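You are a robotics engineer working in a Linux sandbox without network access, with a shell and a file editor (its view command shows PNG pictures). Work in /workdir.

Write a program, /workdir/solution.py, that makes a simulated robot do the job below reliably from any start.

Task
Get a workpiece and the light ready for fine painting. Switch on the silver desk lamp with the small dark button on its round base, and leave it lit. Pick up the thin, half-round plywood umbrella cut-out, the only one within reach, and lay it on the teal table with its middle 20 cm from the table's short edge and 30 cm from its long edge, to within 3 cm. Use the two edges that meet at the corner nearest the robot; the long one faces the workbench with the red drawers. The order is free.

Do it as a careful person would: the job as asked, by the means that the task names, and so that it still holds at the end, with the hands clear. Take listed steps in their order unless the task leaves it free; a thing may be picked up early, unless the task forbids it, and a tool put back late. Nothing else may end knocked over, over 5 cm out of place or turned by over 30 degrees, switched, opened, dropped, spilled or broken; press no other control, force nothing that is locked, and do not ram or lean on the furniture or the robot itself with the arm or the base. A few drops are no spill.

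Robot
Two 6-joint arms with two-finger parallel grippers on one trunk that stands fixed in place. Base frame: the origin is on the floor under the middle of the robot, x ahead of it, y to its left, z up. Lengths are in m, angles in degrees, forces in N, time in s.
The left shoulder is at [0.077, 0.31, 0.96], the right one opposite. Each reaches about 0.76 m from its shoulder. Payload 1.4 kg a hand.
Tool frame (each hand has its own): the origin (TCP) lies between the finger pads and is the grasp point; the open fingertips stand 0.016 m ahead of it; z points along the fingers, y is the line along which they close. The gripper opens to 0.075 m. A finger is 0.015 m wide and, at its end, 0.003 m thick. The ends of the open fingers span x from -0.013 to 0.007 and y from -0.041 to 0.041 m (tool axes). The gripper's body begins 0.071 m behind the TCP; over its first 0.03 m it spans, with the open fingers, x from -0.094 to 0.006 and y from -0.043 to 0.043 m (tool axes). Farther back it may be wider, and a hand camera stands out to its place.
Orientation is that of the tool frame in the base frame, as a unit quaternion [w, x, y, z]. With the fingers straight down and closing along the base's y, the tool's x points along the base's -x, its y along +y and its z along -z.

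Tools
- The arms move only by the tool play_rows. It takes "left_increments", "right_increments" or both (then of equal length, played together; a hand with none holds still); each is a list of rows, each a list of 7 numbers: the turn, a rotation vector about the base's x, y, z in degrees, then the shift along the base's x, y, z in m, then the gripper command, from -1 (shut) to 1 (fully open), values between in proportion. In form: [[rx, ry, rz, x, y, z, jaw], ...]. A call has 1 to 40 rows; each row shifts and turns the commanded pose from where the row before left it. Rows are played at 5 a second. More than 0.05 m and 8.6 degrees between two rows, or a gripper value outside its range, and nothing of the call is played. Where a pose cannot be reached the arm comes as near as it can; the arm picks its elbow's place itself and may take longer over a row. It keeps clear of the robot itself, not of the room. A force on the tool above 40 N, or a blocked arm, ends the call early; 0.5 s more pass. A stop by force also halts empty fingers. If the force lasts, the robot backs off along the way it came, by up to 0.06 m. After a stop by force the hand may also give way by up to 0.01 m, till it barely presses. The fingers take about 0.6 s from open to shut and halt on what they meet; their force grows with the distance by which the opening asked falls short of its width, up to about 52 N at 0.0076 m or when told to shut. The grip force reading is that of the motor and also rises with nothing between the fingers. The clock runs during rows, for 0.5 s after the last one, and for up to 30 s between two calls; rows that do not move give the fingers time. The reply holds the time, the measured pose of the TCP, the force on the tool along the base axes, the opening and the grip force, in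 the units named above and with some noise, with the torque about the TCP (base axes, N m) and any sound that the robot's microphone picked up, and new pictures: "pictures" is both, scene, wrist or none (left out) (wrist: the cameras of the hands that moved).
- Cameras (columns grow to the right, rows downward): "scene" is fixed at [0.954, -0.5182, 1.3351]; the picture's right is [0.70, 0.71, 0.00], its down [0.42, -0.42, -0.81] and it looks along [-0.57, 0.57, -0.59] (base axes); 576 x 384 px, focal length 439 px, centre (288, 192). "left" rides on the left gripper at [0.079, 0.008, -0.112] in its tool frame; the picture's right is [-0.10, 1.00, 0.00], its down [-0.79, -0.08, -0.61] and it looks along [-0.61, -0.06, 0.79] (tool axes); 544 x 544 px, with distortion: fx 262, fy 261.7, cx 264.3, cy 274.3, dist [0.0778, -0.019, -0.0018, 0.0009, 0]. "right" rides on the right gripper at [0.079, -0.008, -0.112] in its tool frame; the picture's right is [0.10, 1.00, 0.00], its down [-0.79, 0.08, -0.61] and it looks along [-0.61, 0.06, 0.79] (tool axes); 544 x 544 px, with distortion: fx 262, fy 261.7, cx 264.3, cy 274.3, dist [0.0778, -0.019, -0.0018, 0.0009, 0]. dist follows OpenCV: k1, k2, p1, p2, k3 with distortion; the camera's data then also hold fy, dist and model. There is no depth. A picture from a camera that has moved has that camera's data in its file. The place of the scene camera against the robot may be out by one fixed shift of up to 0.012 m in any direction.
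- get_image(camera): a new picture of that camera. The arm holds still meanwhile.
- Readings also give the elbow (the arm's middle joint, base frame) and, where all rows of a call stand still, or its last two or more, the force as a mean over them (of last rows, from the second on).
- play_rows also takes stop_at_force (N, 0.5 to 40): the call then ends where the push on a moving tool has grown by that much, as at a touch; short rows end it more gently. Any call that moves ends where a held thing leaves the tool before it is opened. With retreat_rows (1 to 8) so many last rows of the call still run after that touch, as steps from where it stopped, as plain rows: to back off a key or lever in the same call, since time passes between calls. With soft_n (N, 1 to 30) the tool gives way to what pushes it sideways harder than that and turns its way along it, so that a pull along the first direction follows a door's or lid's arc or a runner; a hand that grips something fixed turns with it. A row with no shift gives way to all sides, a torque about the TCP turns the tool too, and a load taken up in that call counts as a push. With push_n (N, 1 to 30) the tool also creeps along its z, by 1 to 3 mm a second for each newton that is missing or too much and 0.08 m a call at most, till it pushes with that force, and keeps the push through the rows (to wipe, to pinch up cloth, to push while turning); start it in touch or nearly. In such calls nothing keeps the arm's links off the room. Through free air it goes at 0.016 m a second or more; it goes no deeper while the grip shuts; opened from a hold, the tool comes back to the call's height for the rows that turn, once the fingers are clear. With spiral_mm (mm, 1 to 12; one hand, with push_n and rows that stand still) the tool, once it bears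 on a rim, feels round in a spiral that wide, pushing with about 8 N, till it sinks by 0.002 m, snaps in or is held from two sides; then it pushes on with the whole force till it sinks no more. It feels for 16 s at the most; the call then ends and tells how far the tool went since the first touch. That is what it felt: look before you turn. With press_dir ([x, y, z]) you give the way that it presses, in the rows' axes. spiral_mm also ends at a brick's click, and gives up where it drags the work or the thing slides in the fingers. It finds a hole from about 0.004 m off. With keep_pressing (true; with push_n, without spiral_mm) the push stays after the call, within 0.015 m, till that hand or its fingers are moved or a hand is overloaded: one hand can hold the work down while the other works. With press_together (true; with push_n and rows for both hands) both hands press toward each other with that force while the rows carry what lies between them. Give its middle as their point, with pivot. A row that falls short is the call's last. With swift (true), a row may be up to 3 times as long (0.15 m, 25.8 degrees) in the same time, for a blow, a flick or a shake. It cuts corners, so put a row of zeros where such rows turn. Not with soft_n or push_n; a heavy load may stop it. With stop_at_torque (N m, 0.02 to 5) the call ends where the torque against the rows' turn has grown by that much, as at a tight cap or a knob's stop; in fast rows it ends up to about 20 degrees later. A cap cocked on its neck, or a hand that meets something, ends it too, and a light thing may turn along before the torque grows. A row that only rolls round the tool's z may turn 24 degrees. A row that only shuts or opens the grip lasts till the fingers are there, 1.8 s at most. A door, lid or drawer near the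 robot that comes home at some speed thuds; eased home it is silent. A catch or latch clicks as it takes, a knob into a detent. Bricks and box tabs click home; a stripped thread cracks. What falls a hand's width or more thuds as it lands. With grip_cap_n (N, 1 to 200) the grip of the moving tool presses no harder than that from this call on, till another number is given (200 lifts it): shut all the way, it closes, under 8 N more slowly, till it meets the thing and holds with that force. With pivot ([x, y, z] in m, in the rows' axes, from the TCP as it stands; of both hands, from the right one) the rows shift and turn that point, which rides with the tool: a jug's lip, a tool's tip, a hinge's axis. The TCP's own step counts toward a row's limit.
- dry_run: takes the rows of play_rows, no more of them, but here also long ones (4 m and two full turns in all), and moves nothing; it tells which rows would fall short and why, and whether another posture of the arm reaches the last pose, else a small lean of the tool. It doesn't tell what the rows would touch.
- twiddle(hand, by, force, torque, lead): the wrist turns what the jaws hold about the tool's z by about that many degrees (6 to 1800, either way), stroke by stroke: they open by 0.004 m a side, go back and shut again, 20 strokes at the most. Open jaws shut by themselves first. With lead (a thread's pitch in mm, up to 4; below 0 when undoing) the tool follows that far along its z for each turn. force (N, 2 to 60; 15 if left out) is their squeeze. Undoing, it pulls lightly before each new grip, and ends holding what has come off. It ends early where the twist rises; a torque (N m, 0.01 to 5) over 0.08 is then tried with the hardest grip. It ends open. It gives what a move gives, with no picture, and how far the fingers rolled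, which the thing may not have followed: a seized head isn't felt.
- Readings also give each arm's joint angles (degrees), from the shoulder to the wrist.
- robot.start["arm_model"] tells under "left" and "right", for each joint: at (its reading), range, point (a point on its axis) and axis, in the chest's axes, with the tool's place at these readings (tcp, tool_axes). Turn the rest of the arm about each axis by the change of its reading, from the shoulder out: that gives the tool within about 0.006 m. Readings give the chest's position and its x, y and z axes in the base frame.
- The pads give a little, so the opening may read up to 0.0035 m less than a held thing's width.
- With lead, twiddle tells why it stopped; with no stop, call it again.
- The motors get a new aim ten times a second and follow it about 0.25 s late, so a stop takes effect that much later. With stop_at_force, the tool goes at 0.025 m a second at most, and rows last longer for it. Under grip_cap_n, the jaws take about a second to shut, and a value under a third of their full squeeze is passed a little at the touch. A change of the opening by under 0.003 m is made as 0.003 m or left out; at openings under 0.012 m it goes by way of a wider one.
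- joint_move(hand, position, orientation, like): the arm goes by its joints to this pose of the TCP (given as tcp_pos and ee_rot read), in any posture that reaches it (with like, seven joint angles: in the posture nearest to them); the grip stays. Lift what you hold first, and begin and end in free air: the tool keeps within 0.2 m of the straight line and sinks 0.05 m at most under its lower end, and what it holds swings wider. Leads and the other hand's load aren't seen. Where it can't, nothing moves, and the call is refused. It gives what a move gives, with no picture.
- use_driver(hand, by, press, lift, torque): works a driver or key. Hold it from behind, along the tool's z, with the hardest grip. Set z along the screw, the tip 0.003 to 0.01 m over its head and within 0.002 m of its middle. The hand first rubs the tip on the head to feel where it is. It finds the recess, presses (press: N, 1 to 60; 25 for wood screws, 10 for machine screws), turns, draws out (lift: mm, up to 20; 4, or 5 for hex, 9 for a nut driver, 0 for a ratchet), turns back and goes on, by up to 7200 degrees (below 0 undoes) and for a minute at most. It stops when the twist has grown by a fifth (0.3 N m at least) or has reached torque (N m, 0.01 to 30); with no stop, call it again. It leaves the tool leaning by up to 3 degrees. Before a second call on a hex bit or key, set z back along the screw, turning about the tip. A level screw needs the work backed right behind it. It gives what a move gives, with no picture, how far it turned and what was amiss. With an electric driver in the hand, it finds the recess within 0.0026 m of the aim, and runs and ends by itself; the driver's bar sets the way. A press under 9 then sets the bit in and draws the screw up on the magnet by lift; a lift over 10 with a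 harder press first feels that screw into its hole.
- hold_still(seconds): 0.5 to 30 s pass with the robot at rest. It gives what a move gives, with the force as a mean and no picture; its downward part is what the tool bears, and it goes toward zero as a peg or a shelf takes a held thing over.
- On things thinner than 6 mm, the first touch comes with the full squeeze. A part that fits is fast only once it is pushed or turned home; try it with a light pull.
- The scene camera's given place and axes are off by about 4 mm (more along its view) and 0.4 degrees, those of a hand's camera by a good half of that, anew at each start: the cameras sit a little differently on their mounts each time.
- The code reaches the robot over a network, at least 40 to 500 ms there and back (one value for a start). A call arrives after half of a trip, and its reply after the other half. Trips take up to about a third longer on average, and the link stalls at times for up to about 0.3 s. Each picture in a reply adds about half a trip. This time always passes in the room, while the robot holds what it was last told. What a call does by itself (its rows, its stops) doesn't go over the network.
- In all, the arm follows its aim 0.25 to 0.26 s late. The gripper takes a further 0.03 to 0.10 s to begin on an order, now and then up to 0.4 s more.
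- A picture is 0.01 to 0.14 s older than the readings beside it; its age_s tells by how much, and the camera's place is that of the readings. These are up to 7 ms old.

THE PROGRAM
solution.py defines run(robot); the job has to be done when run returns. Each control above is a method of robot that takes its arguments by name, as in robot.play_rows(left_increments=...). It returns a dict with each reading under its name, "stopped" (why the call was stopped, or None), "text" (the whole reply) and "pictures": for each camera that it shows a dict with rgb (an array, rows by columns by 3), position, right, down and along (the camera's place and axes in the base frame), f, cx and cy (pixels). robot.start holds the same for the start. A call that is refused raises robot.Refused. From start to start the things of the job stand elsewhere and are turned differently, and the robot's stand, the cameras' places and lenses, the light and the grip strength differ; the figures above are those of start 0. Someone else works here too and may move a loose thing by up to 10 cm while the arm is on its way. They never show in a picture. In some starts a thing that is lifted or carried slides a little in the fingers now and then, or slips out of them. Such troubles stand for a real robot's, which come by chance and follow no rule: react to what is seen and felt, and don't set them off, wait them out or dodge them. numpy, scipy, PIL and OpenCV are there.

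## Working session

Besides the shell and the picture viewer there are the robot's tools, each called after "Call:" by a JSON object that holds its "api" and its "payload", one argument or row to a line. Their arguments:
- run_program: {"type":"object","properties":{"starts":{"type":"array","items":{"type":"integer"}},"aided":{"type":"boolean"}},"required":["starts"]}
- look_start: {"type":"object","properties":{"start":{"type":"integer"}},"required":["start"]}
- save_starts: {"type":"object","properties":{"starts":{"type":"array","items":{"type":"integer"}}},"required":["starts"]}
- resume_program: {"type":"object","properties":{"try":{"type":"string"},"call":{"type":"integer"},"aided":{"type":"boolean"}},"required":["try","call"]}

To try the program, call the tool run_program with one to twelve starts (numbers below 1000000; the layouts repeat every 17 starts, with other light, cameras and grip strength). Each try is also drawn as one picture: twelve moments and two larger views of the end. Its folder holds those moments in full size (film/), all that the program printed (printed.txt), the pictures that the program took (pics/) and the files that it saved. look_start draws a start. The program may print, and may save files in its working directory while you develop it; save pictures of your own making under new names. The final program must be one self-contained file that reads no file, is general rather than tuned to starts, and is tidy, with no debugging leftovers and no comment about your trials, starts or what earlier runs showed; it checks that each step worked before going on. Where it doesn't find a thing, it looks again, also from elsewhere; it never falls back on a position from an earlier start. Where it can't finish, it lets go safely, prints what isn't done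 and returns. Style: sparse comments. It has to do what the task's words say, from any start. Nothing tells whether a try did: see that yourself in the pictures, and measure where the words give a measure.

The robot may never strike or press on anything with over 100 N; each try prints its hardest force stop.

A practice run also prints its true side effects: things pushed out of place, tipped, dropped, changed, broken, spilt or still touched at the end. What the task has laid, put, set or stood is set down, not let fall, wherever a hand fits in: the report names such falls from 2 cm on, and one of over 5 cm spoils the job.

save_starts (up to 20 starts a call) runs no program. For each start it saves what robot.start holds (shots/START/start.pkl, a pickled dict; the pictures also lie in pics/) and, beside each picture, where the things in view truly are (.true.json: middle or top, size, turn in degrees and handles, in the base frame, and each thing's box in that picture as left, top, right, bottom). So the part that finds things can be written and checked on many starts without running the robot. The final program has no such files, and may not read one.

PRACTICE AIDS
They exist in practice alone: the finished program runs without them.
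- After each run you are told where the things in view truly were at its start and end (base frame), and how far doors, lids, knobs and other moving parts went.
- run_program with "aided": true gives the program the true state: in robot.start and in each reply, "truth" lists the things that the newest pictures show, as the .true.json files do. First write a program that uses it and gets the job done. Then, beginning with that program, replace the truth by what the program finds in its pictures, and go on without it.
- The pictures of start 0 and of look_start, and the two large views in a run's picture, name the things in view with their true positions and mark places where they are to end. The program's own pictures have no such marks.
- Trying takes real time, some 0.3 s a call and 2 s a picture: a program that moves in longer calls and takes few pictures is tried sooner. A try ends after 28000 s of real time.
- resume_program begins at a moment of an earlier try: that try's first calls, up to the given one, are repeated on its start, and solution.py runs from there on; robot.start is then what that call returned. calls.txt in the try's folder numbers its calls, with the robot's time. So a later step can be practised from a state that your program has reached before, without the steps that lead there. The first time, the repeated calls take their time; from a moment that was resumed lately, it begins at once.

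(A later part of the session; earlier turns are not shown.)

View /workdir/out/scenes0.png

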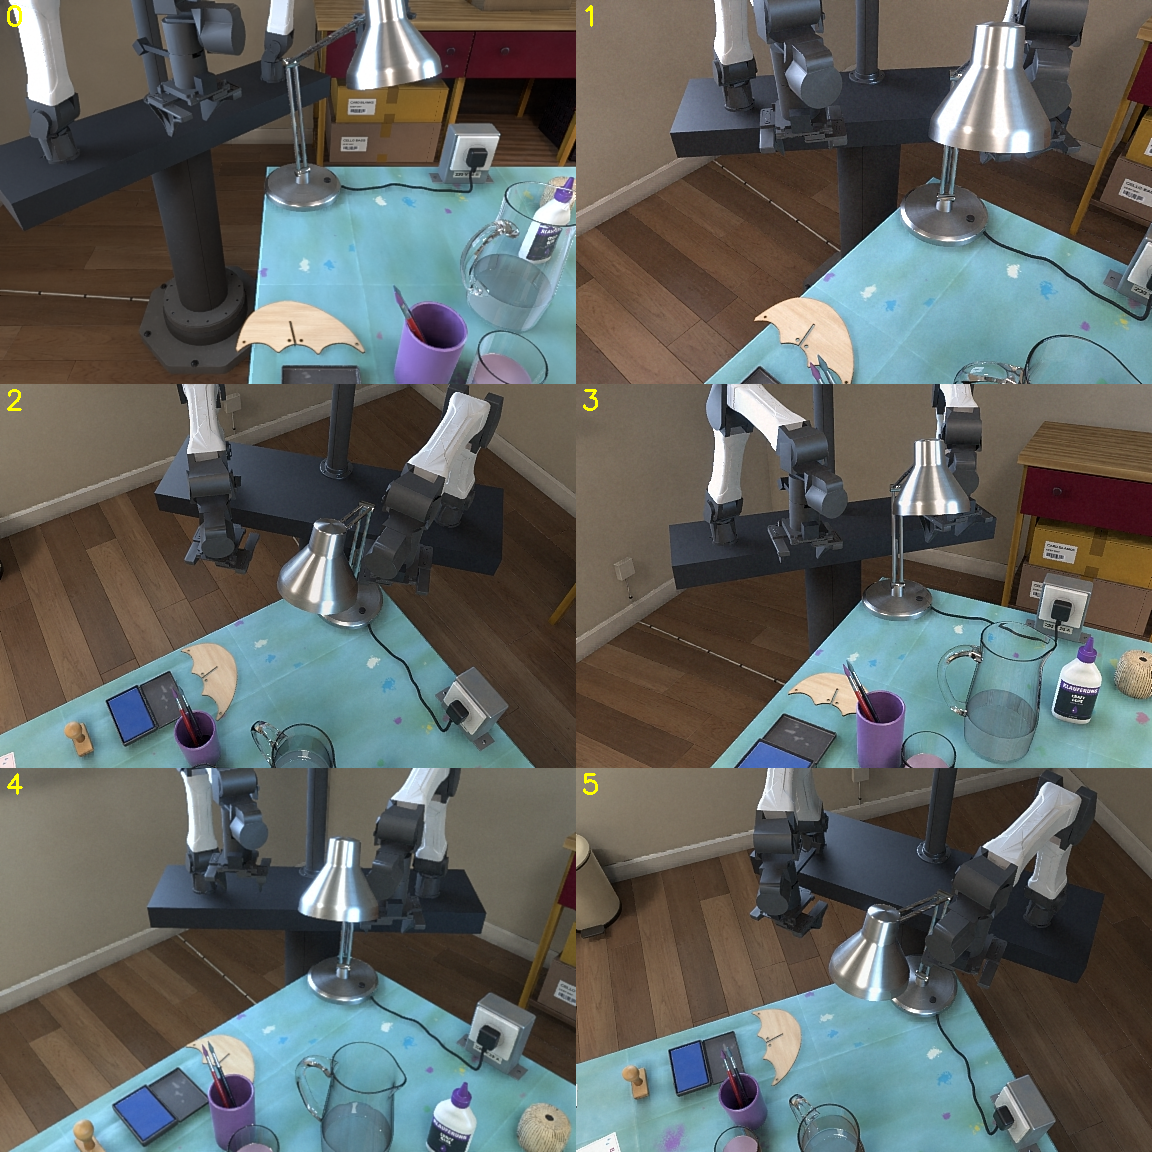

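View /workdir/out/scenes1.png

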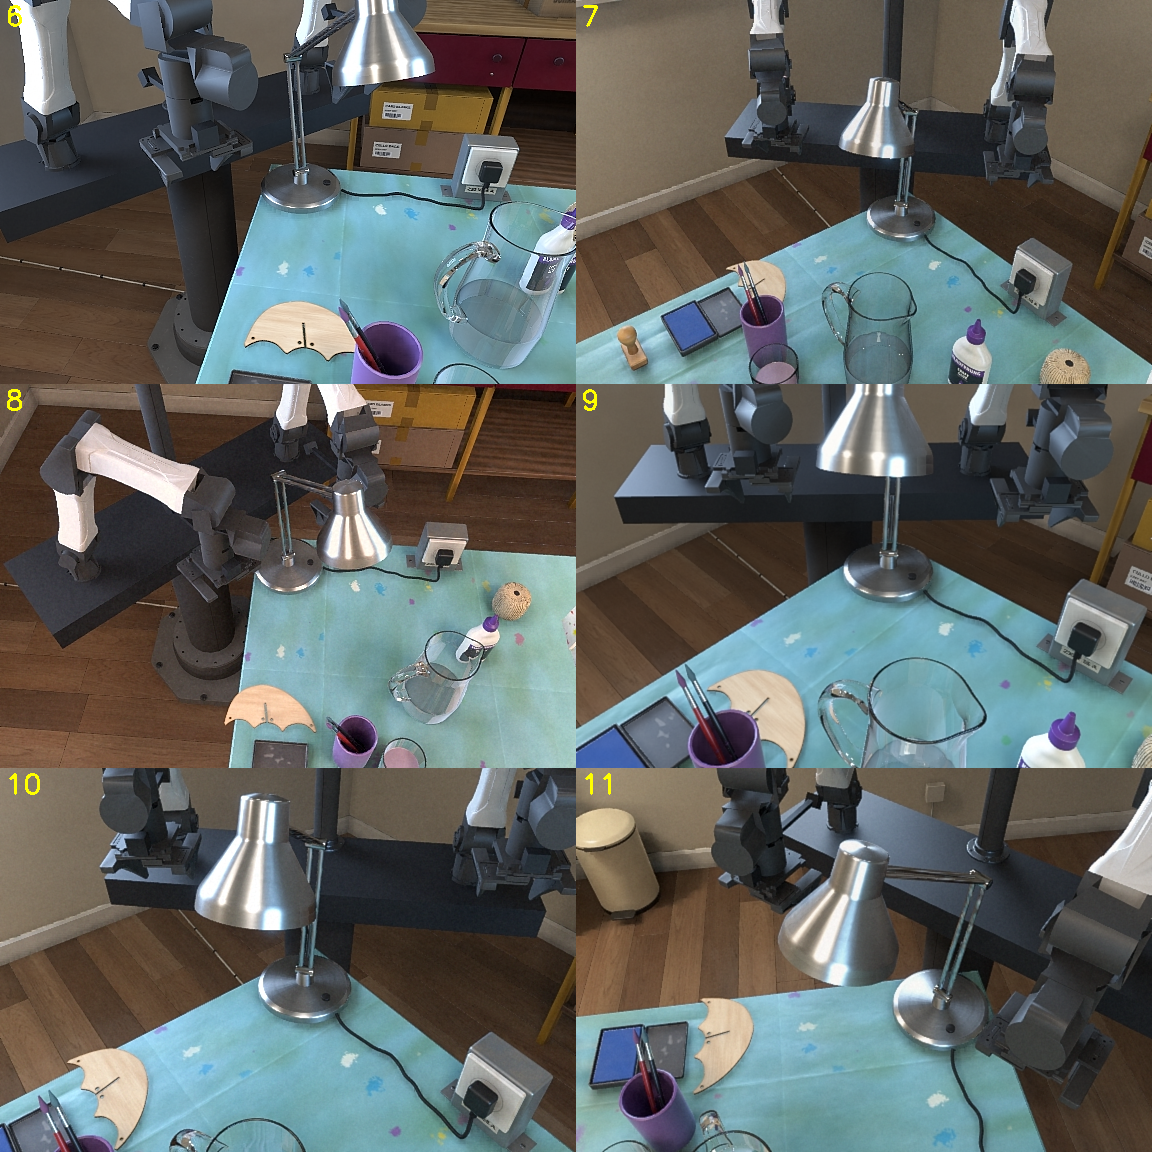

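View /workdir/out/scenes2.png

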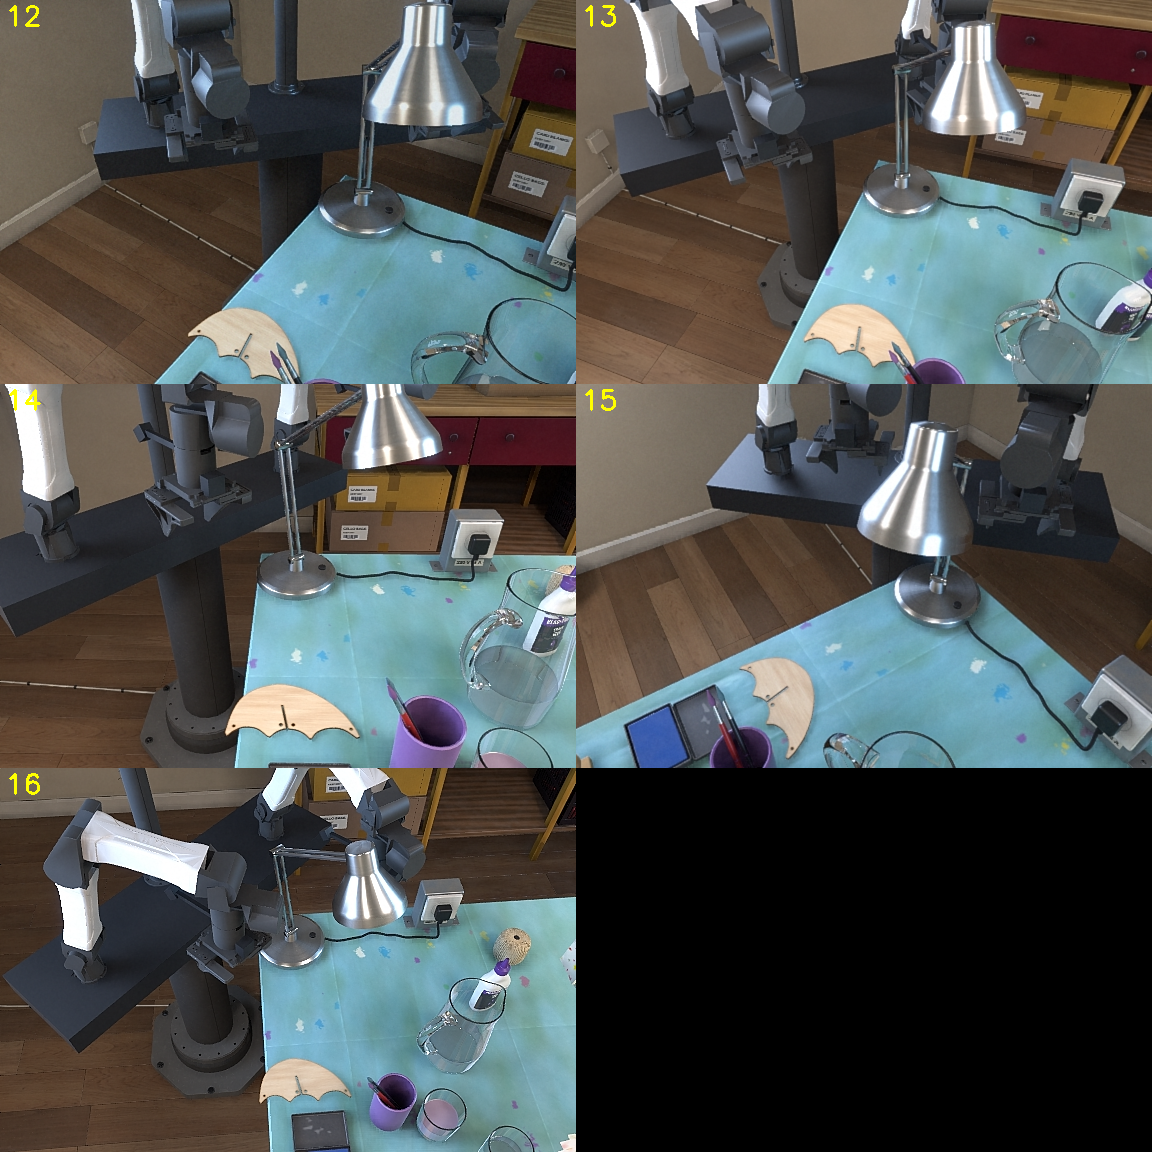

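```bash
cd /workdir; cat > dev/common.py <<'E'
import pickle, json, numpy as np, cv2, glob, sys
np.set_printoptions(precision=4, suppress=True, linewidth=200)
def load(i):
    s=pickle.load(open(f'/workdir/shots/{i}/start.pkl','rb'))
    T={}
    for c in ('scene','left','right'):
        for t in json.load(open(f'/workdir/shots/{i}/pics/000_{c}.true.json'))['things']:
            T.setdefault(t['name'],t)
    return s,T
def proj(p,P):
    P=np.asarray(P,float)
    d=P-np.asarray(p['position'])
    x=d@np.asarray(p['right']);y=d@np.asarray(p['down']);z=d@np.asarray(p['along'])
    z=np.maximum(z,1e-3)
    x=x/z;y=y/z
    if 'dist' in p:
        k1,k2,p1,p2,k3=p['dist'];r2=np.minimum(x*x+y*y,3.0)
        g=1+k1*r2+k2*r2*r2+k3*r2**3
        x,y=x*g+2*p1*x*y+p2*(r2+2*x*x),y*g+p1*(r2+2*y*y)+2*p2*x*y
    return np.stack([p['f']*x+p['cx'],p.get('fy',p['f'])*y+p['cy']],-1)
def ray(p,uv):
    uv=np.asarray(uv,float).reshape(-1,1,2)
    K=np.array([[p['f'],0,p['cx']],[0,p.get('fy',p['f']),p['cy']],[0,0,1]])
    n=cv2.undistortPoints(uv,K,np.asarray(p.get('dist',np.zeros(5)),float)).reshape(-1,2)
    d=n[:,:1]*np.asarray(p['right'])+n[:,1:]*np.asarray(p['down'])+np.asarray(p['along'])
    return d/np.linalg.norm(d,axis=1,keepdims=True)
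def hit(p,uv,z):
    d=ray(p,uv);o=np.asarray(p['position'])
    return o+d*((z-o[2])/d[:,2:])
U=np.array([1,1,0])/2**.5; W=np.array([1,-1,0])/2**.5
def corner(T):
    c=np.array(T['craft table']['centre']); c[2]=0.76
    return c-1.1*U-0.674*W
def rect(p,o,ex,ey,xr,yr,res):
    xs=np.arange(xr[0],xr[1],res);ys=np.arange(yr[0],yr[1],res)
    X,Y=np.meshgrid(xs,ys)
    uv=proj(p,o+X[...,None]*ex+Y[...,None]*ey).astype(np.float32)
    return cv2.remap(p['rgb'],uv[...,0],uv[...,1],cv2.INTER_CUBIC)
def loadpic(path):
    p=json.load(open(path.replace('.png','.json')))
    p={k:(np.array(v) if isinstance(v,list) else v) for k,v in p.items()}
    p['rgb']=cv2.imread(path)[:,:,::-1].copy()
    return p
E
cat > dev/shape.py <<'E'
from common import *
ims=[]
for i in range(17):
    s,T=load(i)
    c=corner(T)
    f=lambda n:np.round([(np.array(T[n]['centre'])-c)@U,(np.array(T[n]['centre'])-c)@W],3) if n in T else None
    print(i,c[:2],'umb',f('wooden umbrella'),'sw',f('desk lamp switch'),'lamp',f('desk lamp'),'pot',f('brush pot'),'pad',f('ink pad'),'jug',f('water jug'),'plug',f('desk lamp plug'))
    if i in (0,14,8,16,11,2):
        o=np.array(T['wooden umbrella']['centre']);o[2]=0.763
        im=rect(s['pictures']['scene'],o,U,W,(-.12,.12),(-.08,.08),0.0004)
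        for k in range(-12,13,2): cv2.line(im,(300+k*25,0),(300+k*25,8),(255,0,0))
        for k in range(-8,9,2): cv2.line(im,(0,200+k*25),(8,200+k*25),(255,0,0))
        ims.append(im[:400,:600])
cv2.imwrite('../out/shape.png',np.vstack([np.hstack(ims[0:2]),np.hstack(ims[2:4]),np.hstack(ims[4:6])])[:,:,::-1])
E
cd dev; python3 shape.py
```

```text
0 [0.2776 0.0758] umb [0.073 0.464] sw [0.138 0.091] lamp [0.139 0.177] pot None pad None jug None plug [0.45  0.089]
1 [0.2416 0.1118] umb [0.073 0.444] sw [0.136 0.092] lamp [0.14  0.178] pot None pad [0.1   0.609] jug [0.38  0.428] plug [0.45  0.091]
2 [0.1716 0.1118] umb [0.103 0.451] sw [0.136 0.092] lamp [0.139 0.177] pot [0.239 0.547] pad [0.099 0.608] jug [0.379 0.427] plug [0.449 0.09 ]
3 [0.2066 0.0758] umb [0.116 0.441] sw [0.137 0.091] lamp [0.14  0.177] pot [0.24  0.548] pad [0.1   0.608] jug [0.38  0.428] plug [0.45  0.089]
4 [0.2066 0.0758] umb [0.099 0.446] sw [0.137 0.091] lamp [0.14  0.177] pot None pad None jug [0.38  0.428] plug [0.45  0.089]
5 [0.1716 0.1118] umb [0.105 0.443] sw [0.136 0.092] lamp [0.139 0.177] pot [0.239 0.547] pad [0.099 0.608] jug [0.379 0.427] plug [0.449 0.09 ]
6 [0.1716 0.1118] umb [0.146 0.45 ] sw [0.136 0.092] lamp [0.139 0.177] pot [0.239 0.547] pad [0.099 0.608] jug [0.379 0.427] plug [0.449 0.09 ]
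7 [0.2066 0.0758] umb [0.082 0.47 ] sw [0.137 0.091] lamp [0.14  0.177] pot None pad [0.1   0.608] jug None plug [0.45  0.089]
8 [0.1716 0.1118] umb [0.075 0.463] sw [0.136 0.092] lamp [0.139 0.177] pot [0.239 0.547] pad [0.099 0.608] jug [0.379 0.427] plug [0.449 0.09 ]
9 [0.1716 0.1118] umb [0.168 0.442] sw [0.136 0.091] lamp [0.139 0.177] pot [0.239 0.547] pad [0.099 0.608] jug [0.379 0.427] plug [0.449 0.09 ]
10 [0.2066 0.0058] umb [0.078 0.455] sw [0.136 0.092] lamp [0.14  0.178] pot None pad None jug None plug [0.449 0.09 ]
11 [0.1716 0.1118] umb [0.09  0.472] sw [0.136 0.092] lamp [0.139 0.177] pot [0.239 0.547] pad [0.099 0.608] jug [0.379 0.427] plug [0.449 0.09 ]
12 [0.2066 0.0758] umb [0.084 0.456] sw [0.137 0.091] lamp [0.14  0.177] pot None pad [0.1   0.608] jug [0.38  0.428] plug [0.45  0.089]
13 [0.2416 0.1118] umb [0.119 0.449] sw [0.136 0.092] lamp [0.14  0.178] pot None pad [0.1   0.609] jug None plug [0.45  0.091]
14 [0.2066 0.0758] umb [0.077 0.446] sw [0.137 0.091] lamp [0.14  0.177] pot None pad None jug None plug [0.45  0.089]
15 [0.1716 0.1118] umb [0.128 0.444] sw [0.136 0.092] lamp [0.139 0.177] pot None pad None jug [0.379 0.427] plug [0.449 0.09 ]
16 [0.1716 0.1118] umb [0.078 0.46 ] sw [0.136 0.092] lamp [0.139 0.177] pot None pad [0.099 0.608] jug [0.379 0.427] plug [0.449 0.09 ]
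```

View /workdir/out/shape.png

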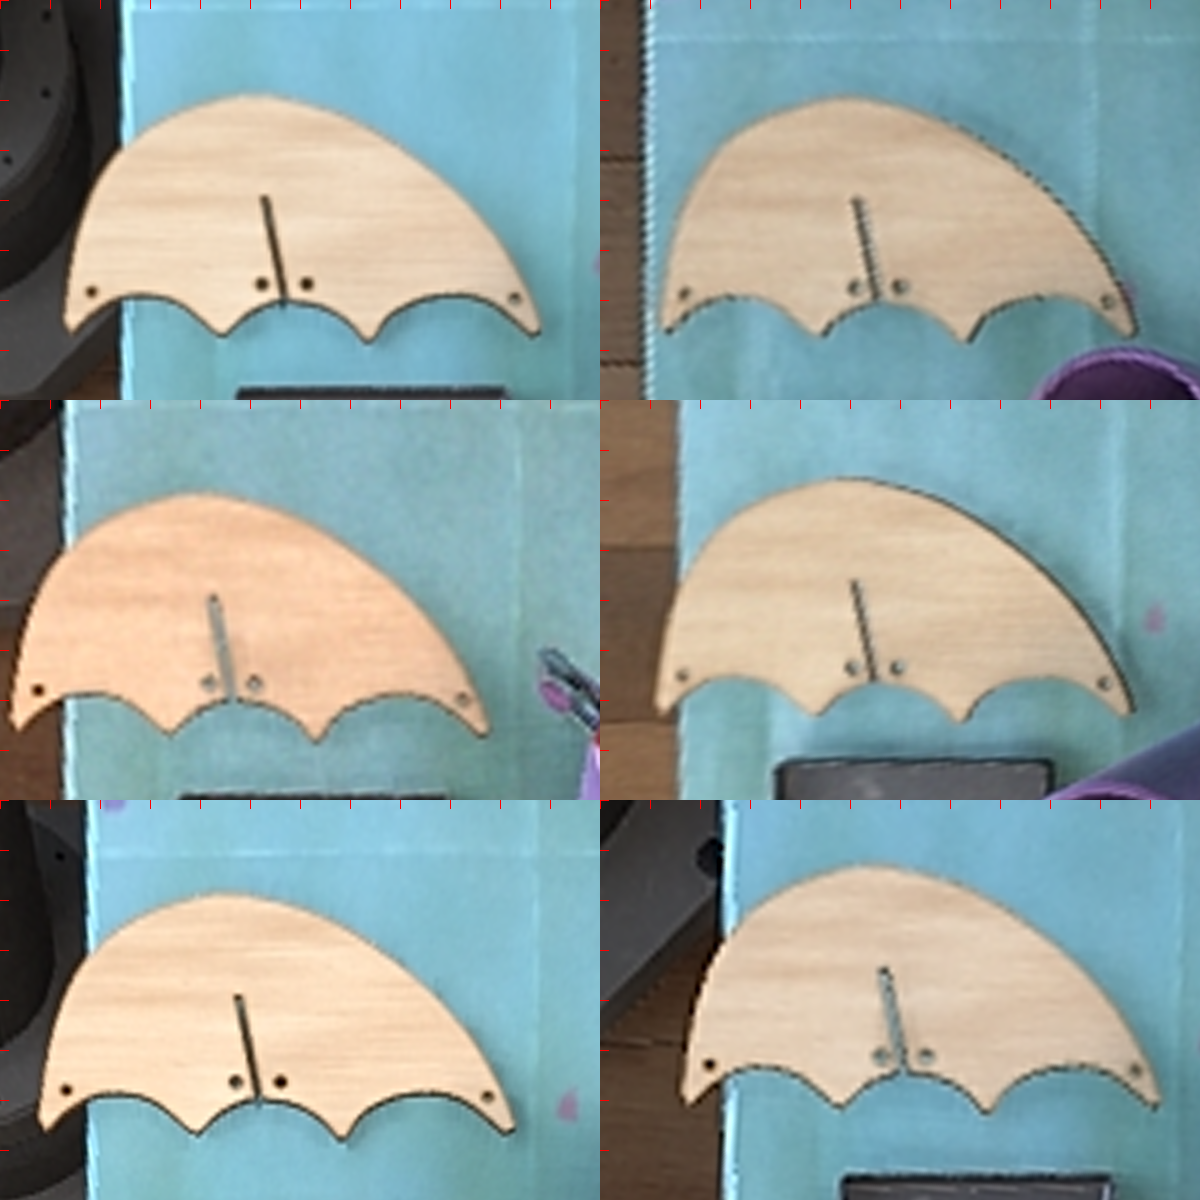

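```bash
cd /workdir/dev; cat > kin.py <<'E'
import numpy as np
from scipy.spatial.transform import Rotation as Rot
from scipy.optimize import least_squares
ACT=[0,1,3,4,5,6]
def rv(v): return Rot.from_rotvec(v).as_matrix()
class Kin:
    def __init__(s,start,hand):
        m=start['arm_model'][hand]
        C=np.array(start['chest axes']).T; c=np.array(start['chest position'])
        s.at=np.array(m['at']);s.rng=np.array(m['range'])
        s.pt=np.array(m['point'])@C.T+c; s.ax=np.array(m['axis'])@C.T
        s.tcp=C@np.array(m['tcp'])+c; s.R=C@np.array(m['tool_axes']).T
    def fk(s,q):
        R=np.eye(3);t=np.zeros(3);pts=[];axs=[]
        for j in ACT:
            pts.append(R@s.pt[j]+t);axs.append(R@s.ax[j])
            r=rv(s.ax[j]/np.linalg.norm(s.ax[j])*np.radians(q[j]-s.at[j]))
            t=R@(s.pt[j]-r@s.pt[j])+t;R=R@r
        return R@s.tcp+t,R@s.R,np.array(pts),np.array(axs)
    def ik(s,p,R,q0=None):
        q=np.array(s.at if q0 is None else q0,float)
        for it in range(60):
            pp,RR,pts,axs=s.fk(q)
            e=np.r_[p-pp,0.2*Rot.from_matrix(R@RR.T).as_rotvec()]
            if np.linalg.norm(e)<1e-5:break
            J=np.r_[np.cross(axs,pp-pts).T,0.2*axs.T]
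            d=np.degrees(np.linalg.solve(J.T@J+1e-4*np.eye(6),J.T@e))
            q[ACT]+=d*min(1,20/np.abs(d).max())
            q=np.clip(q,s.rng[:,0],s.rng[:,1])
        return q,np.linalg.norm(e)
def tool(yaw,tilt,roll=0):
    return Rot.from_euler('ZYX',[yaw,-tilt,roll],degrees=True).as_matrix()@np.diag([-1.,1,-1])
E
cat > reach.py <<'E'
from common import *
from kin import *
s,T=load(0)
k=Kin(s,'right')
for r in (0.45,0.5,0.55,0.58,0.61,0.64,0.67):
  for yaw in (0,30,45,60,90):
    out=[]
    for tilt in range(0,61,5):
        R=tool(yaw,tilt); p=np.array([0.06+r,-0.3,0.76])-0.016*R[:,2]
        q,e=k.ik(p,R)
        out.append('%3d'%q[3] if e<1e-3 else '  -')
    print(r,yaw,' '.join(out))
E
python3 reach.py
```

```text
0.45 0  58  69  79  88  96 103 110 116 122 128 132 136 140
0.45 30  61  71  79  87  94 100 106 112 117 121 126 129 132
0.45 45  64  72  79  85  91  96 101 106 110 113 117 120 123
0.45 60  69  74  79  83  87  91  94  97 100 102 104 106 107
0.45 90  78  79  79  79  78  77  76  74  72  69  65  60   -
0.5 0   -  37  55  67  77  86  94 101 108 114 119 123 127
0.5 30   -  40  55  66  75  83  90  96 102 107 112 116 119
0.5 45  20  43  55  64  71  78  84  89  94  99 103 106 109
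0.5 60  35  46  54  61  67  71  76  79  83  86  88  90  92
0.5 90  53  54  54  54  53  52  50  47  43  38  29   -   -
0.55 0   -   -   -  31  52  65  75  84  92  98 104 109 113
0.55 30   -   -   -  26  48  60  70  78  85  91  96 101 105
0.55 45   -   -   -  13  41  53  62  69  76  81  86  90  94
0.55 60   -   -   -   -  30  42  49  56  61  65  69  72  75
0.55 90   -   -   -   -   -   -   -   -   -   -   -   -   -
0.58 0   -   -   -   -  13  47  61  72  81  88  94 100 104
0.58 30   -   -   -   -   -  38  53  64  73  80  86  91  96
0.58 45   -   -   -   -   -  21  42  53  61  68  74  79  83
0.58 60   -   -   -   -   -   -   -  30  40  47  53  57  61
0.58 90   -   -   -   -   -   -   -   -   -   -   -   -   -
0.61 0   -   -   -   -   -   -  40  56  67  76  84  90  95
0.61 30   -   -   -   -   -   -  22  45  58  67  74  80  85
0.61 45   -   -   -   -   -   -   -  21  41  52  60  66  71
0.61 60   -   -   -   -   -   -   -   -   -   -  21  34  42
0.61 90   -   -   -   -   -   -   -   -   -   -   -   -   -
0.64 0   -   -   -   -   -   -   -  31  50  62  71  78  84
0.64 30   -   -   -   -   -   -   -   -  34  49  59  67  73
0.64 45   -   -   -   -   -   -   -   -   -  13  38  49  56
0.64 60   -   -   -   -   -   -   -   -   -   -   -   -   -
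0.64 90   -   -   -   -   -   -   -   -   -   -   -   -   -
0.67 0   -   -   -   -   -   -   -   -   -  42  55  64  71
0.67 30   -   -   -   -   -   -   -   -   -   -  37  50  58
0.67 45   -   -   -   -   -   -   -   -   -   -   -   -  31
0.67 60   -   -   -   -   -   -   -   -   -   -   -   -   -
0.67 90   -   -   -   -   -   -   -   -   -   -   -   -   -
```

```bash
cd /workdir; cat > dev/lib.py <<'E'
import numpy as np, pickle
from scipy.spatial.transform import Rotation as Rot
from kin import *
np.set_printoptions(precision=4, suppress=True, linewidth=200)
def quat(q): return Rot.from_quat([q[1],q[2],q[3],q[0]]).as_matrix()
class Arm:
    def __init__(s,robot,hand):
        s.robot=robot;s.h=hand;s.jaw=1.0
        s.take(robot.start);s.cp=s.p.copy();s.cR=s.R.copy()
    def take(s,r):
        s.r=r;h=s.h
        s.p=np.array(r[h+'_tcp_pos']);s.R=quat(r[h+'_ee_rot']);s.F=np.array(r[h+'_ft_force'])
        s.w=r[h+'_gripper_width'];s.q=np.array(r[h+'_joint angles'])
        if 'truth' in r: s.truth={t['name']:t for t in (r['truth']['things'] if isinstance(r['truth'],dict) else r['truth'])}
    def log(s,tag=''):
        print(tag,s.h,'t',s.r['t'],'p',s.p,'err',(s.p-s.cp)*1000,'rot',np.degrees(Rot.from_matrix(s.R@s.cR.T).as_rotvec()).round(1),'F',s.F,'T',s.r[s.h+'_wrist_torque'],'w',s.w,'g',s.r[s.h+'_grip_force'],'q',s.q,s.r['stopped'])
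    def go(s,p=None,R=None,jaw=None,step=0.03,ang=6,rest=1,tag='',**kw):
        p=s.cp if p is None else np.array(p,float);R=s.cR if R is None else R
        if jaw is not None:s.jaw=jaw
        d=p-s.cp;w=np.degrees(Rot.from_matrix(R@s.cR.T).as_rotvec())
        n=int(max(1,np.ceil(np.linalg.norm(d)/step),np.ceil(np.linalg.norm(w)/ang)))
        rows=[[*(w/n),*(d/n),s.jaw]]*n+[[0,0,0,0,0,0,s.jaw]]*rest
        rows=[[float(x) for x in r] for r in rows]
        r=s.robot.play_rows(**{s.h+'_increments':rows},**kw)
        s.take(r);s.cp=p;s.cR=R
        s.log(tag)
        if r['stopped']:
            s.cp=s.p.copy();s.cR=s.R.copy()
        return r
E
cat > solution.py <<'E'
import sys,os
sys.path.insert(0,'/workdir/dev')
from lib import *
def run(robot):
    print(os.getcwd(), [a for a in dir(robot) if not a.startswith('_')])
    print(robot.start.get('truth'))
    a=Arm(robot,'right')
    a.go([0.4,-0.35,1.05],tool(0,20))
    print(a.r['text'])
    a.go([0.76,-0.33,1.14],tool(0,90),pictures='both')
    print(a.r['text'])
    a.go(jaw=-1,rest=4,pictures='both')
    a.go([0.72,-0.29,1.14],tool(30,90,0),pictures='scene')
    R=a.cR
    a.go(None,R@rv([0,0,np.radians(60)]),jaw=1,pictures='scene')
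    a.go(None,R@rv([0,0,np.radians(-30)]),jaw=1,pictures='scene')
    a.go(None,R@rv([0,0,np.radians(-60)]),jaw=1,pictures='scene')
    a.go(None,R@rv([0,0,np.radians(-110)]),jaw=1,pictures='scene')
    a.go([0.5,-0.3,1.0],tool(10,30),pictures='both')
    a.go([0.58,-0.23,0.86],tool(10,25),pictures='both')
    a.go([0.60,-0.23,0.81],tool(10,25),pictures='both')
    print(a.r['text'], a.r.get('truth'))
E
```

```text
(no output)
```

Call:
{"api": "run_program", "payload": {
  "starts": [0],
  "aided": true
}}

```text
start 0: the program ran to its end; ended at 29 s after 11 calls; force stops 0; side effects: none; picture: runs/002_start0/film.png
truly, at the start (base frame, m): desk lamp switch middle [0.44, 0.109, 0.782], slid to -0.0 (shut 0.0, open 0.002); wooden umbrella middle [0.657, -0.201, 0.761], turned 45.0 degrees; craft table middle [1.532, 0.377, 0.739], turned 45.0 degrees; desk lamp middle [0.501, 0.049, 0.988], turned 79.0 degrees; desk lamp cord middle [0.582, 0.242, 0.768]; desk lamp plug middle [0.659, 0.331, 0.845], turned 45.0 degrees
truly, at the end (base frame, m): desk lamp switch middle [0.44, 0.109, 0.782], slid to -0.0 (shut 0.0, open 0.002); wooden umbrella middle [0.657, -0.201, 0.761], turned 45.0 degrees; craft table middle [1.532, 0.377, 0.739], turned 45.0 degrees; ink pad middle [0.778, -0.283, 0.768], turned 45.0 degrees; art brush middle [0.818, -0.149, 0.853], turned 44.0 degrees; art brush middle [0.827, -0.158, 0.853], turned 46.0 degrees; brush pot middle [0.834, -0.142, 0.818], turned 45.0 degrees; rubber stamp middle [0.877, -0.382, 0.799], turned 45.0 degrees; desk lamp middle [0.501, 0.049, 0.988], turned 79.0 degrees; rinsing glass middle [0.919, -0.099, 0.806], turned 45.0 degrees; water jug middle [0.849, 0.042,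 0.865], turned -115.0 degrees; stirring stick middle [1.018, -0.198, 0.761], turned 125.0 degrees; desk lamp cord middle [0.582, 0.242, 0.768]; desk lamp plug middle [0.659, 0.331, 0.845], turned 45.0 degrees
truly, parts that move: desk lamp switch slides from 0 (shut) to 2 (open) mm: -0 at the start, -0 to -0 on the way, -0 at the end
t_wrist_torque: [0.04, 0.03, 0.0]
right_gripper_width: 0.0744
right_grip_force: 0.0
right_joint angles: [7.0, 55.5, 0.0, 62.0, 37.8, 88.3, -3.0]
right_elbow: [0.296, -0.271, 1.109]
right joints allow a turn about the tool's z of: [120.0, -110.0]
chest position: [-0.0001, -0.0001, 0.96]
chest axes: [[1.0, 0.0, 0.0], [0.0, 1.0, 0.0], [0.0, 0.0, 1.0]] [{'name': 'desk lamp switch', 'centre': [0.44, 0.109, 0.782], 'handles': [[0.44, 0.109, 0.785]], 'moves': 'slides', 'axis': [0.0, 0.0, -1.0], 'now': -0.0, 'shut_open': [0.0, 0.002]}, {'name': 'wooden umbrella', 'centre': [0.657, -0.201, 0.761], 'size': [0.191, 0.097, 0.003], 'yaw': 45.0, 'tilt': 0, 'foot_top_z': [0.76, 0.763]}, {'name': 'craft table', 'centre': [1.532, 0.377, 0.739], 'size': [2.2, 1.348, 0.042], 'yaw': 45.0, 'tilt': 0, 'foot_top_z': [0.718, 0.76]}, {'name': 'ink pad', 'centre': [0.778, -0.283, 0.768], 'size': [0.11, 0.144, 0.016], 'yaw': 45.0, 'tilt': 0, 'foot_top_z': [0.76, 0.776]}, {'name': 'art brush', 'centre': [0.818, -0.149, 0.853], 'size': [0.008, 0.008, 0.198], 'yaw': 44.0, 'tilt': 27, 'foot_top_z': [0.763, 0.944]}, {'name': 'art brush', 'centre': [0.827, -0.158, 0.853], 'size': [0.008, 0.008, 0.198], 'yaw': 46.0, 'tilt': 27, 'foot_top_z': [0.763, 0.944]}, {'name': 'brush pot', 'centre': [0.834, -0.142, 0.818], 'size': [0.076, 0.074, 0.115], 'yaw': 45.0, 'tilt': 0, 'foot_top_z': [0.76, 0.875]}, {'name': 'rubber stamp', 'centre': [0.877, -0.382, 0.799], 'size': [0.062,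 0.032, 0.078], 'yaw': 45.0, 'tilt': 0, 'foot_top_z': [0.76, 0.838], 'handles': [[0.877, -0.382, 0.821]]}, {'name': 'desk lamp', 'centre': [0.501, 0.049, 0.988], 'size': [0.17, 0.374, 0.456], 'yaw': 79.0, 'tilt': 0, 'foot_top_z': [0.76, 1.216]}, {'name': 'rinsing glass', 'centre': [0.919, -0.099, 0.806], 'size': [0.08, 0.078, 0.092], 'yaw': 45.0, 'tilt': 0, 'foot_top_z': [0.76, 0.852]}, {'name': 'water jug', 'centre': [0.849, 0.042, 0.865], 'size': [0.175, 0.119, 0.21], 'yaw': -115.0, 'tilt': 0, 'foot_top_z': [0.76, 0.97], 'handles': [[0.815, -0.031, 0.894]]}, {'name': 'stirring stick', 'centre': [1.018, -0.198, 0.761], 'size': [0.15, 0.018, 0.002], 'yaw': 125.0, 'tilt': 0, 'foot_top_z': [0.76, 0.762]}, {'name': 'desk lamp cord', 'centre': [0.582, 0.242, 0.768], 'corners': [[0.464, 0.129, 0.768], [0.464, 0.129, 0.768], [0.675, 0.319, 0.77], [0.665, 0.324, 0.795]], 'top_z': 0.815}, {'name': 'desk lamp plug', 'centre': [0.659, 0.331, 0.845], 'size': [0.036, 0.04, 0.043], 'yaw': 45.0, 'tilt': 90, 'foot_top_z': [0.825, 0.865]}]
```

```bash
cd /workdir/runs/002_start0; ls . pics; cut -c1-330 printed.txt | head -70; cat calls.txt | cut -c1-200
```

```text
.:
calls.txt
film
film.png
pics
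printed.txt
solution.py

pics:
000_left.json
000_left.png
000_right.json
000_right.png
000_scene.json
000_scene.png
002_right.json
002_right.png
002_scene.json
002_scene.png
003_right.json
003_right.png
003_scene.json
003_scene.png
004_scene.json
004_scene.png
005_scene.json
005_scene.png
006_scene.json
006_scene.png
007_scene.json
007_scene.png
008_scene.json
008_scene.png
009_right.json
009_right.png
009_scene.json
009_scene.png
010_right.json
010_right.png
010_scene.json
010_scene.png
011_right.json
011_right.png
011_scene.json
011_scene.png
/workdir/runs/002_start0 ['Refused', 'start']
[{'name': 'desk lamp switch', 'centre': [0.44, 0.109, 0.782], 'handles': [[0.44, 0.109, 0.785]], 'moves': 'slides', 'axis': [0.0, 0.0, -1.0], 'now': -0.0, 'shut_open': [0.0, 0.002]}, {'name': 'wooden umbrella', 'centre': [0.657, -0.201, 0.761], 'size': [0.191, 0.097, 0.003], 'yaw': 45.0, 'tilt': 0, 'foot_top_z': [0.76, 0.763]}, 
 right t 2.6 p [ 0.3986 -0.3503  1.0507] err [-1.4 -0.3  0.7] rot [-0.4 -0.1 -0.2] F [-3.1  1.7 -3.4] T [-0.03, -0.02, -0.05] w 0.0749 g 0.1 q [-8.6  8.5  0.  79.1 72.5 87.4 -8. ] None
t: 2.6
left_tcp_pos: [0.2707, 0.4504, 0.9936]
left_ee_rot: [0.0, 0.0, 1.0, 0.004]
left_ft_force: [-0.2, -0.8, -0.5]
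left_wrist_torque: [-0.01, -0.01, -0.02]
left_gripper_width: 0.0749
left_grip_force: 0.1
left_joint angles: [-30.3, 4.9, 0.0, 96.3, 78.5, 90.4, -30.3]
left_elbow: [0.0968, 0.3222, 1.2228]
right_tcp_pos: [0.3986, -0.3503, 1.0507]
right_ee_rot: [0.175, 0.001, 0.985, -0.004]
right_ft_force: [-3.1, 1.7, -3.4]
right_wrist_torque: [-0.03, -0.02, -0.05]
right_gripper_width: 0.0749
right_grip_force: 0.1
right_joint angles: [-8.6, 8.5, 0.0, 79.1, 72.5, 87.4, -8.0]
right_elbow: [0.1179, -0.309, 1.2209]
right joints allow a turn about the tool's z of: [130.0, -110.0]
chest position: [-0.0001, -0.0001, 0.96]
chest axes: [[1.0, 0.0, 0.0], [0.0, 1.0, 0.0], [0.0, 0.0, 1.0]]
 right t 5.9 p [ 0.7571 -0.3318  1.1422] err [-2.9 -1.8  2.2] rot [-0.4  0.5  0.2] F [-9.1  0.3 -2.6] T [-0.03, 0.03, 0.05] w 0.0749 g 0.1 q [-3.5 46.   0.  47.4 -2.8 86.4 -0.5] None
t: 5.9
left_tcp_pos: [0.2707, 0.4504, 0.9936]
left_ee_rot: [0.0, 0.0, 1.0, 0.004]
left_ft_force: [0.0, 0.7, 0.0]
left_wrist_torque: [0.0, 0.01, 0.02]
left_gripper_width: 0.0749
left_grip_force: 0.0
left_joint angles: [-30.3, 4.9, 0.0, 96.3, 78.5, 90.4, -30.3]
left_elbow: [0.0968, 0.3222, 1.2228]
right_tcp_pos: [0.7571, -0.3318, 1.1422]
right_ee_rot: [0.704, -0.004, 0.71, -0.001]
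right_ft_force: [-9.1, 0.3, -2.6]
right_wrist_torque: [-0.03, 0.03, 0.05]
right_gripper_width: 0.0749
right_grip_force: 0.1
right_joint angles: [-3.5, 46.0, 0.0, 47.4, -2.8, 86.4, -0.5]
right_elbow: [0.2692, -0.3131, 1.143]
right joints allow a turn about the tool's z of: [110.0, -110.0]
chest position: [-0.0001, -0.0001, 0.96]
chest axes: [[1.0, 0.0, 0.0], [0.0, 1.0, 0.0], [0.0, 0.0, 1.0]]
 right t 8.0 p [ 0.7576 -0.3319  1.1434] err [-2.4 -1.9  3.4] rot [-0.2  0.2  0.2] F [-3.9  0.3 -0.1] T [-0.02, 0.05, 0.04] w 0.0 g 37.6 q [-3.5 46.2  0.  47.3 -3.3 86.3 -0.3] None
 right t 9.8 p [ 0.723  -0.2894  1.1332] err [ 3.   0.6 -6.8] rot [ 0.   0.8 -0.3] F [4.  0.5 0. ] T [-0.01, -0.03, -0.07] w 0.0 g 37.9 q [-7.9 42.8  0.  54.9 -6.9 52.3 -0.1] None
 right t 12.6 p [ 0.7184 -0.2881  1.1475] err [-1.6  1.9  7.5] rot [-0.3 -0.7 -0.1] F [-9.3  0.8 -2.2] T [-0.01, -0.06, -0.01] w 0.0744 g 0.1 q [-11.1  49.1   0.   46.7  -6.3  49.   59.7] None
 right t 16.4 p [ 0.7234 -0.2926  1.1305] err [ 3.4 -2.6 -9.5] rot [0.2 1.1 0.4] F [ 4.8 -1.6  0.1] T [0.05, 0.03, 0.05] w 0.0744 g 0.0 q [ -6.5  39.2   0.   62.7 -10.8  53.1 -30. ] None
 right t 18.2 p [ 0.7235 -0.2926  1.1309] err [ 3.5 -2.6 -9.1] rot [0.1 1.  0. ] F [2.4 0.2 0.6] T [0.03, 0.05, -0.02] w 0.0744 g 0.0 q [ -4.9  36.5   0.   70.8 -16.2  55.1 -59.9] None
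 right t 20.8 p [ 0.7198 -0.2905  1.145 ] err [-0.2 -0.5  5. ] rot [ 0.2 -0.2  0.2] F [-0.6 -0.4  0.6] T [0.01, 0.0, -0.01] w 0.0744 g 0.0 q [  -4.4   35.9    0.    78.1  -24.3   55.4 -109.7] None
 right t 25.9 p [ 0.5007 -0.3018  1.0022] err [ 0.7 -1.8  2.2] rot [-0.5 -0.5  0.4] F [-4.  -0.2 -0.8] T [-0.03, -0.04, -0.01] w 0.0744 g 0.0 q [ -1.2  19.2   0.   79.4  51.3  84.6 -10.3] None
 right t 28.0 p [ 0.5788 -0.2331  0.8627] err [-1.2 -3.1  2.7] rot [ 0.3 -0.   0.4] F [-6.5 -1.6 -0.2] T [0.01, 0.0, 0.08] w 0.0744 g 0.0 q [ 7.  46.9  0.  66.4 41.8 88.3 -3. ] None
 right t 29.2 p [ 0.5985 -0.2313  0.8125] err [-1.5 -1.3  2.5] rot [0.3 0.3 0.4] F [-11.   -2.2  -0.2] T [0.04, 0.03, 0.0] w 0.0744 g 0.0 q [ 7.  55.5  0.  62.  37.8 88.3 -3. ] None
t: 29.2
left_tcp_pos: [0.2707, 0.4504, 0.9936]
left_ee_rot: [0.0, 0.0, 1.0, 0.004]
left_ft_force: [-0.5, -0.3, -0.3]
left_wrist_torque: [0.01, 0.01, 0.01]
left_gripper_width: 0.0749
left_grip_force: 0.1
left_joint angles: [-30.3, 4.9, 0.0, 96.3, 78.5, 90.4, -30.3]
left_elbow: [0.0968, 0.3222, 1.2228]
right_tcp_pos: [0.5985, -0.2313, 0.8125]
right_ee_rot: [0.213, -0.088, 0.973, 0.022]
right_ft_force: [-11.0, -2.2, -0.2]
right_wrist_torque: [0.04, 0.03, 0.0]
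right_gripper_width: 0.0744
right_grip_force: 0.0
right_joint angles: [7.0, 55.5, 0.0, 62.0, 37.8, 88.3, -3.0]
right_elbow: [0.296, -0.271, 1.109]
1 2.6 s play_rows
2 5.9 s play_rows
3 8.0 s play_rows
4 9.8 s play_rows
5 12.6 s play_rows
6 16.4 s play_rows
7 18.2 s play_rows
8 20.8 s play_rows
9 25.9 s play_rows
10 28.0 s play_rows
11 29.2 s play_rows
```

View /workdir/runs/002_start0/film.png

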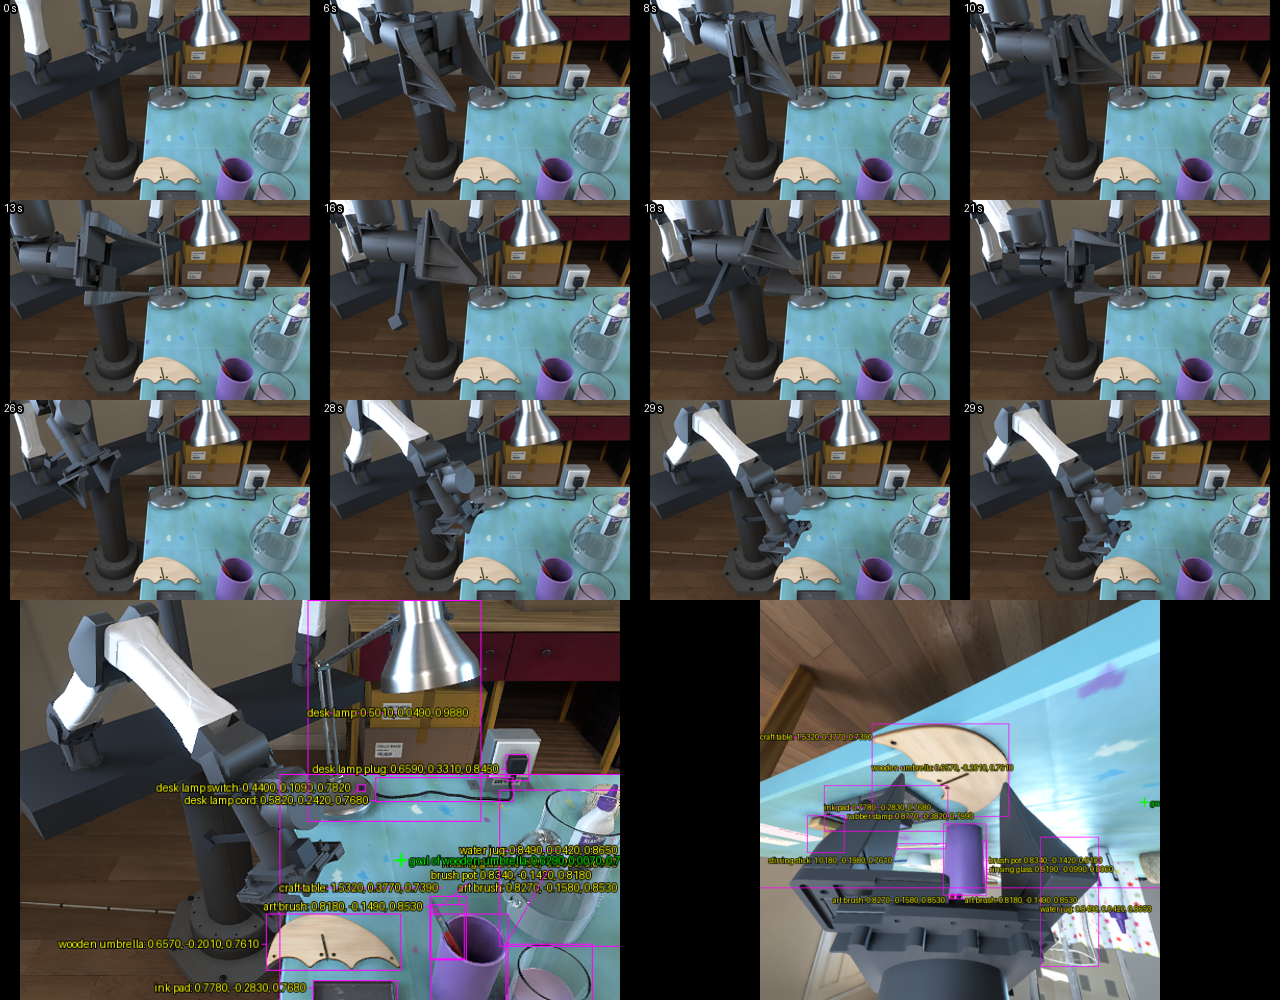

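```bash
cd /workdir/dev; cat > m1.py <<'E'
from common import *
d='../runs/002_start0/pics/'
ims=[cv2.resize(cv2.imread(d+f'{k:03d}_scene.png')[0:280,40:400],None,fx=1.7,fy=1.7,interpolation=cv2.INTER_CUBIC) for k in (3,4,6,8)]
g=np.vstack([np.hstack(ims[:2]),np.hstack(ims[2:])])
g=(255*(g/255.)**0.6).astype(np.uint8)
cv2.imwrite('../out/a.png',g)
ims=[cv2.imread(d+f'{k:03d}_right.png') for k in (2,3,10,11)]
cv2.imwrite('../out/b.png',np.vstack([np.hstack(ims[:2]),np.hstack(ims[2:])]))
E
python3 m1.py
```

```text
(no output)
```

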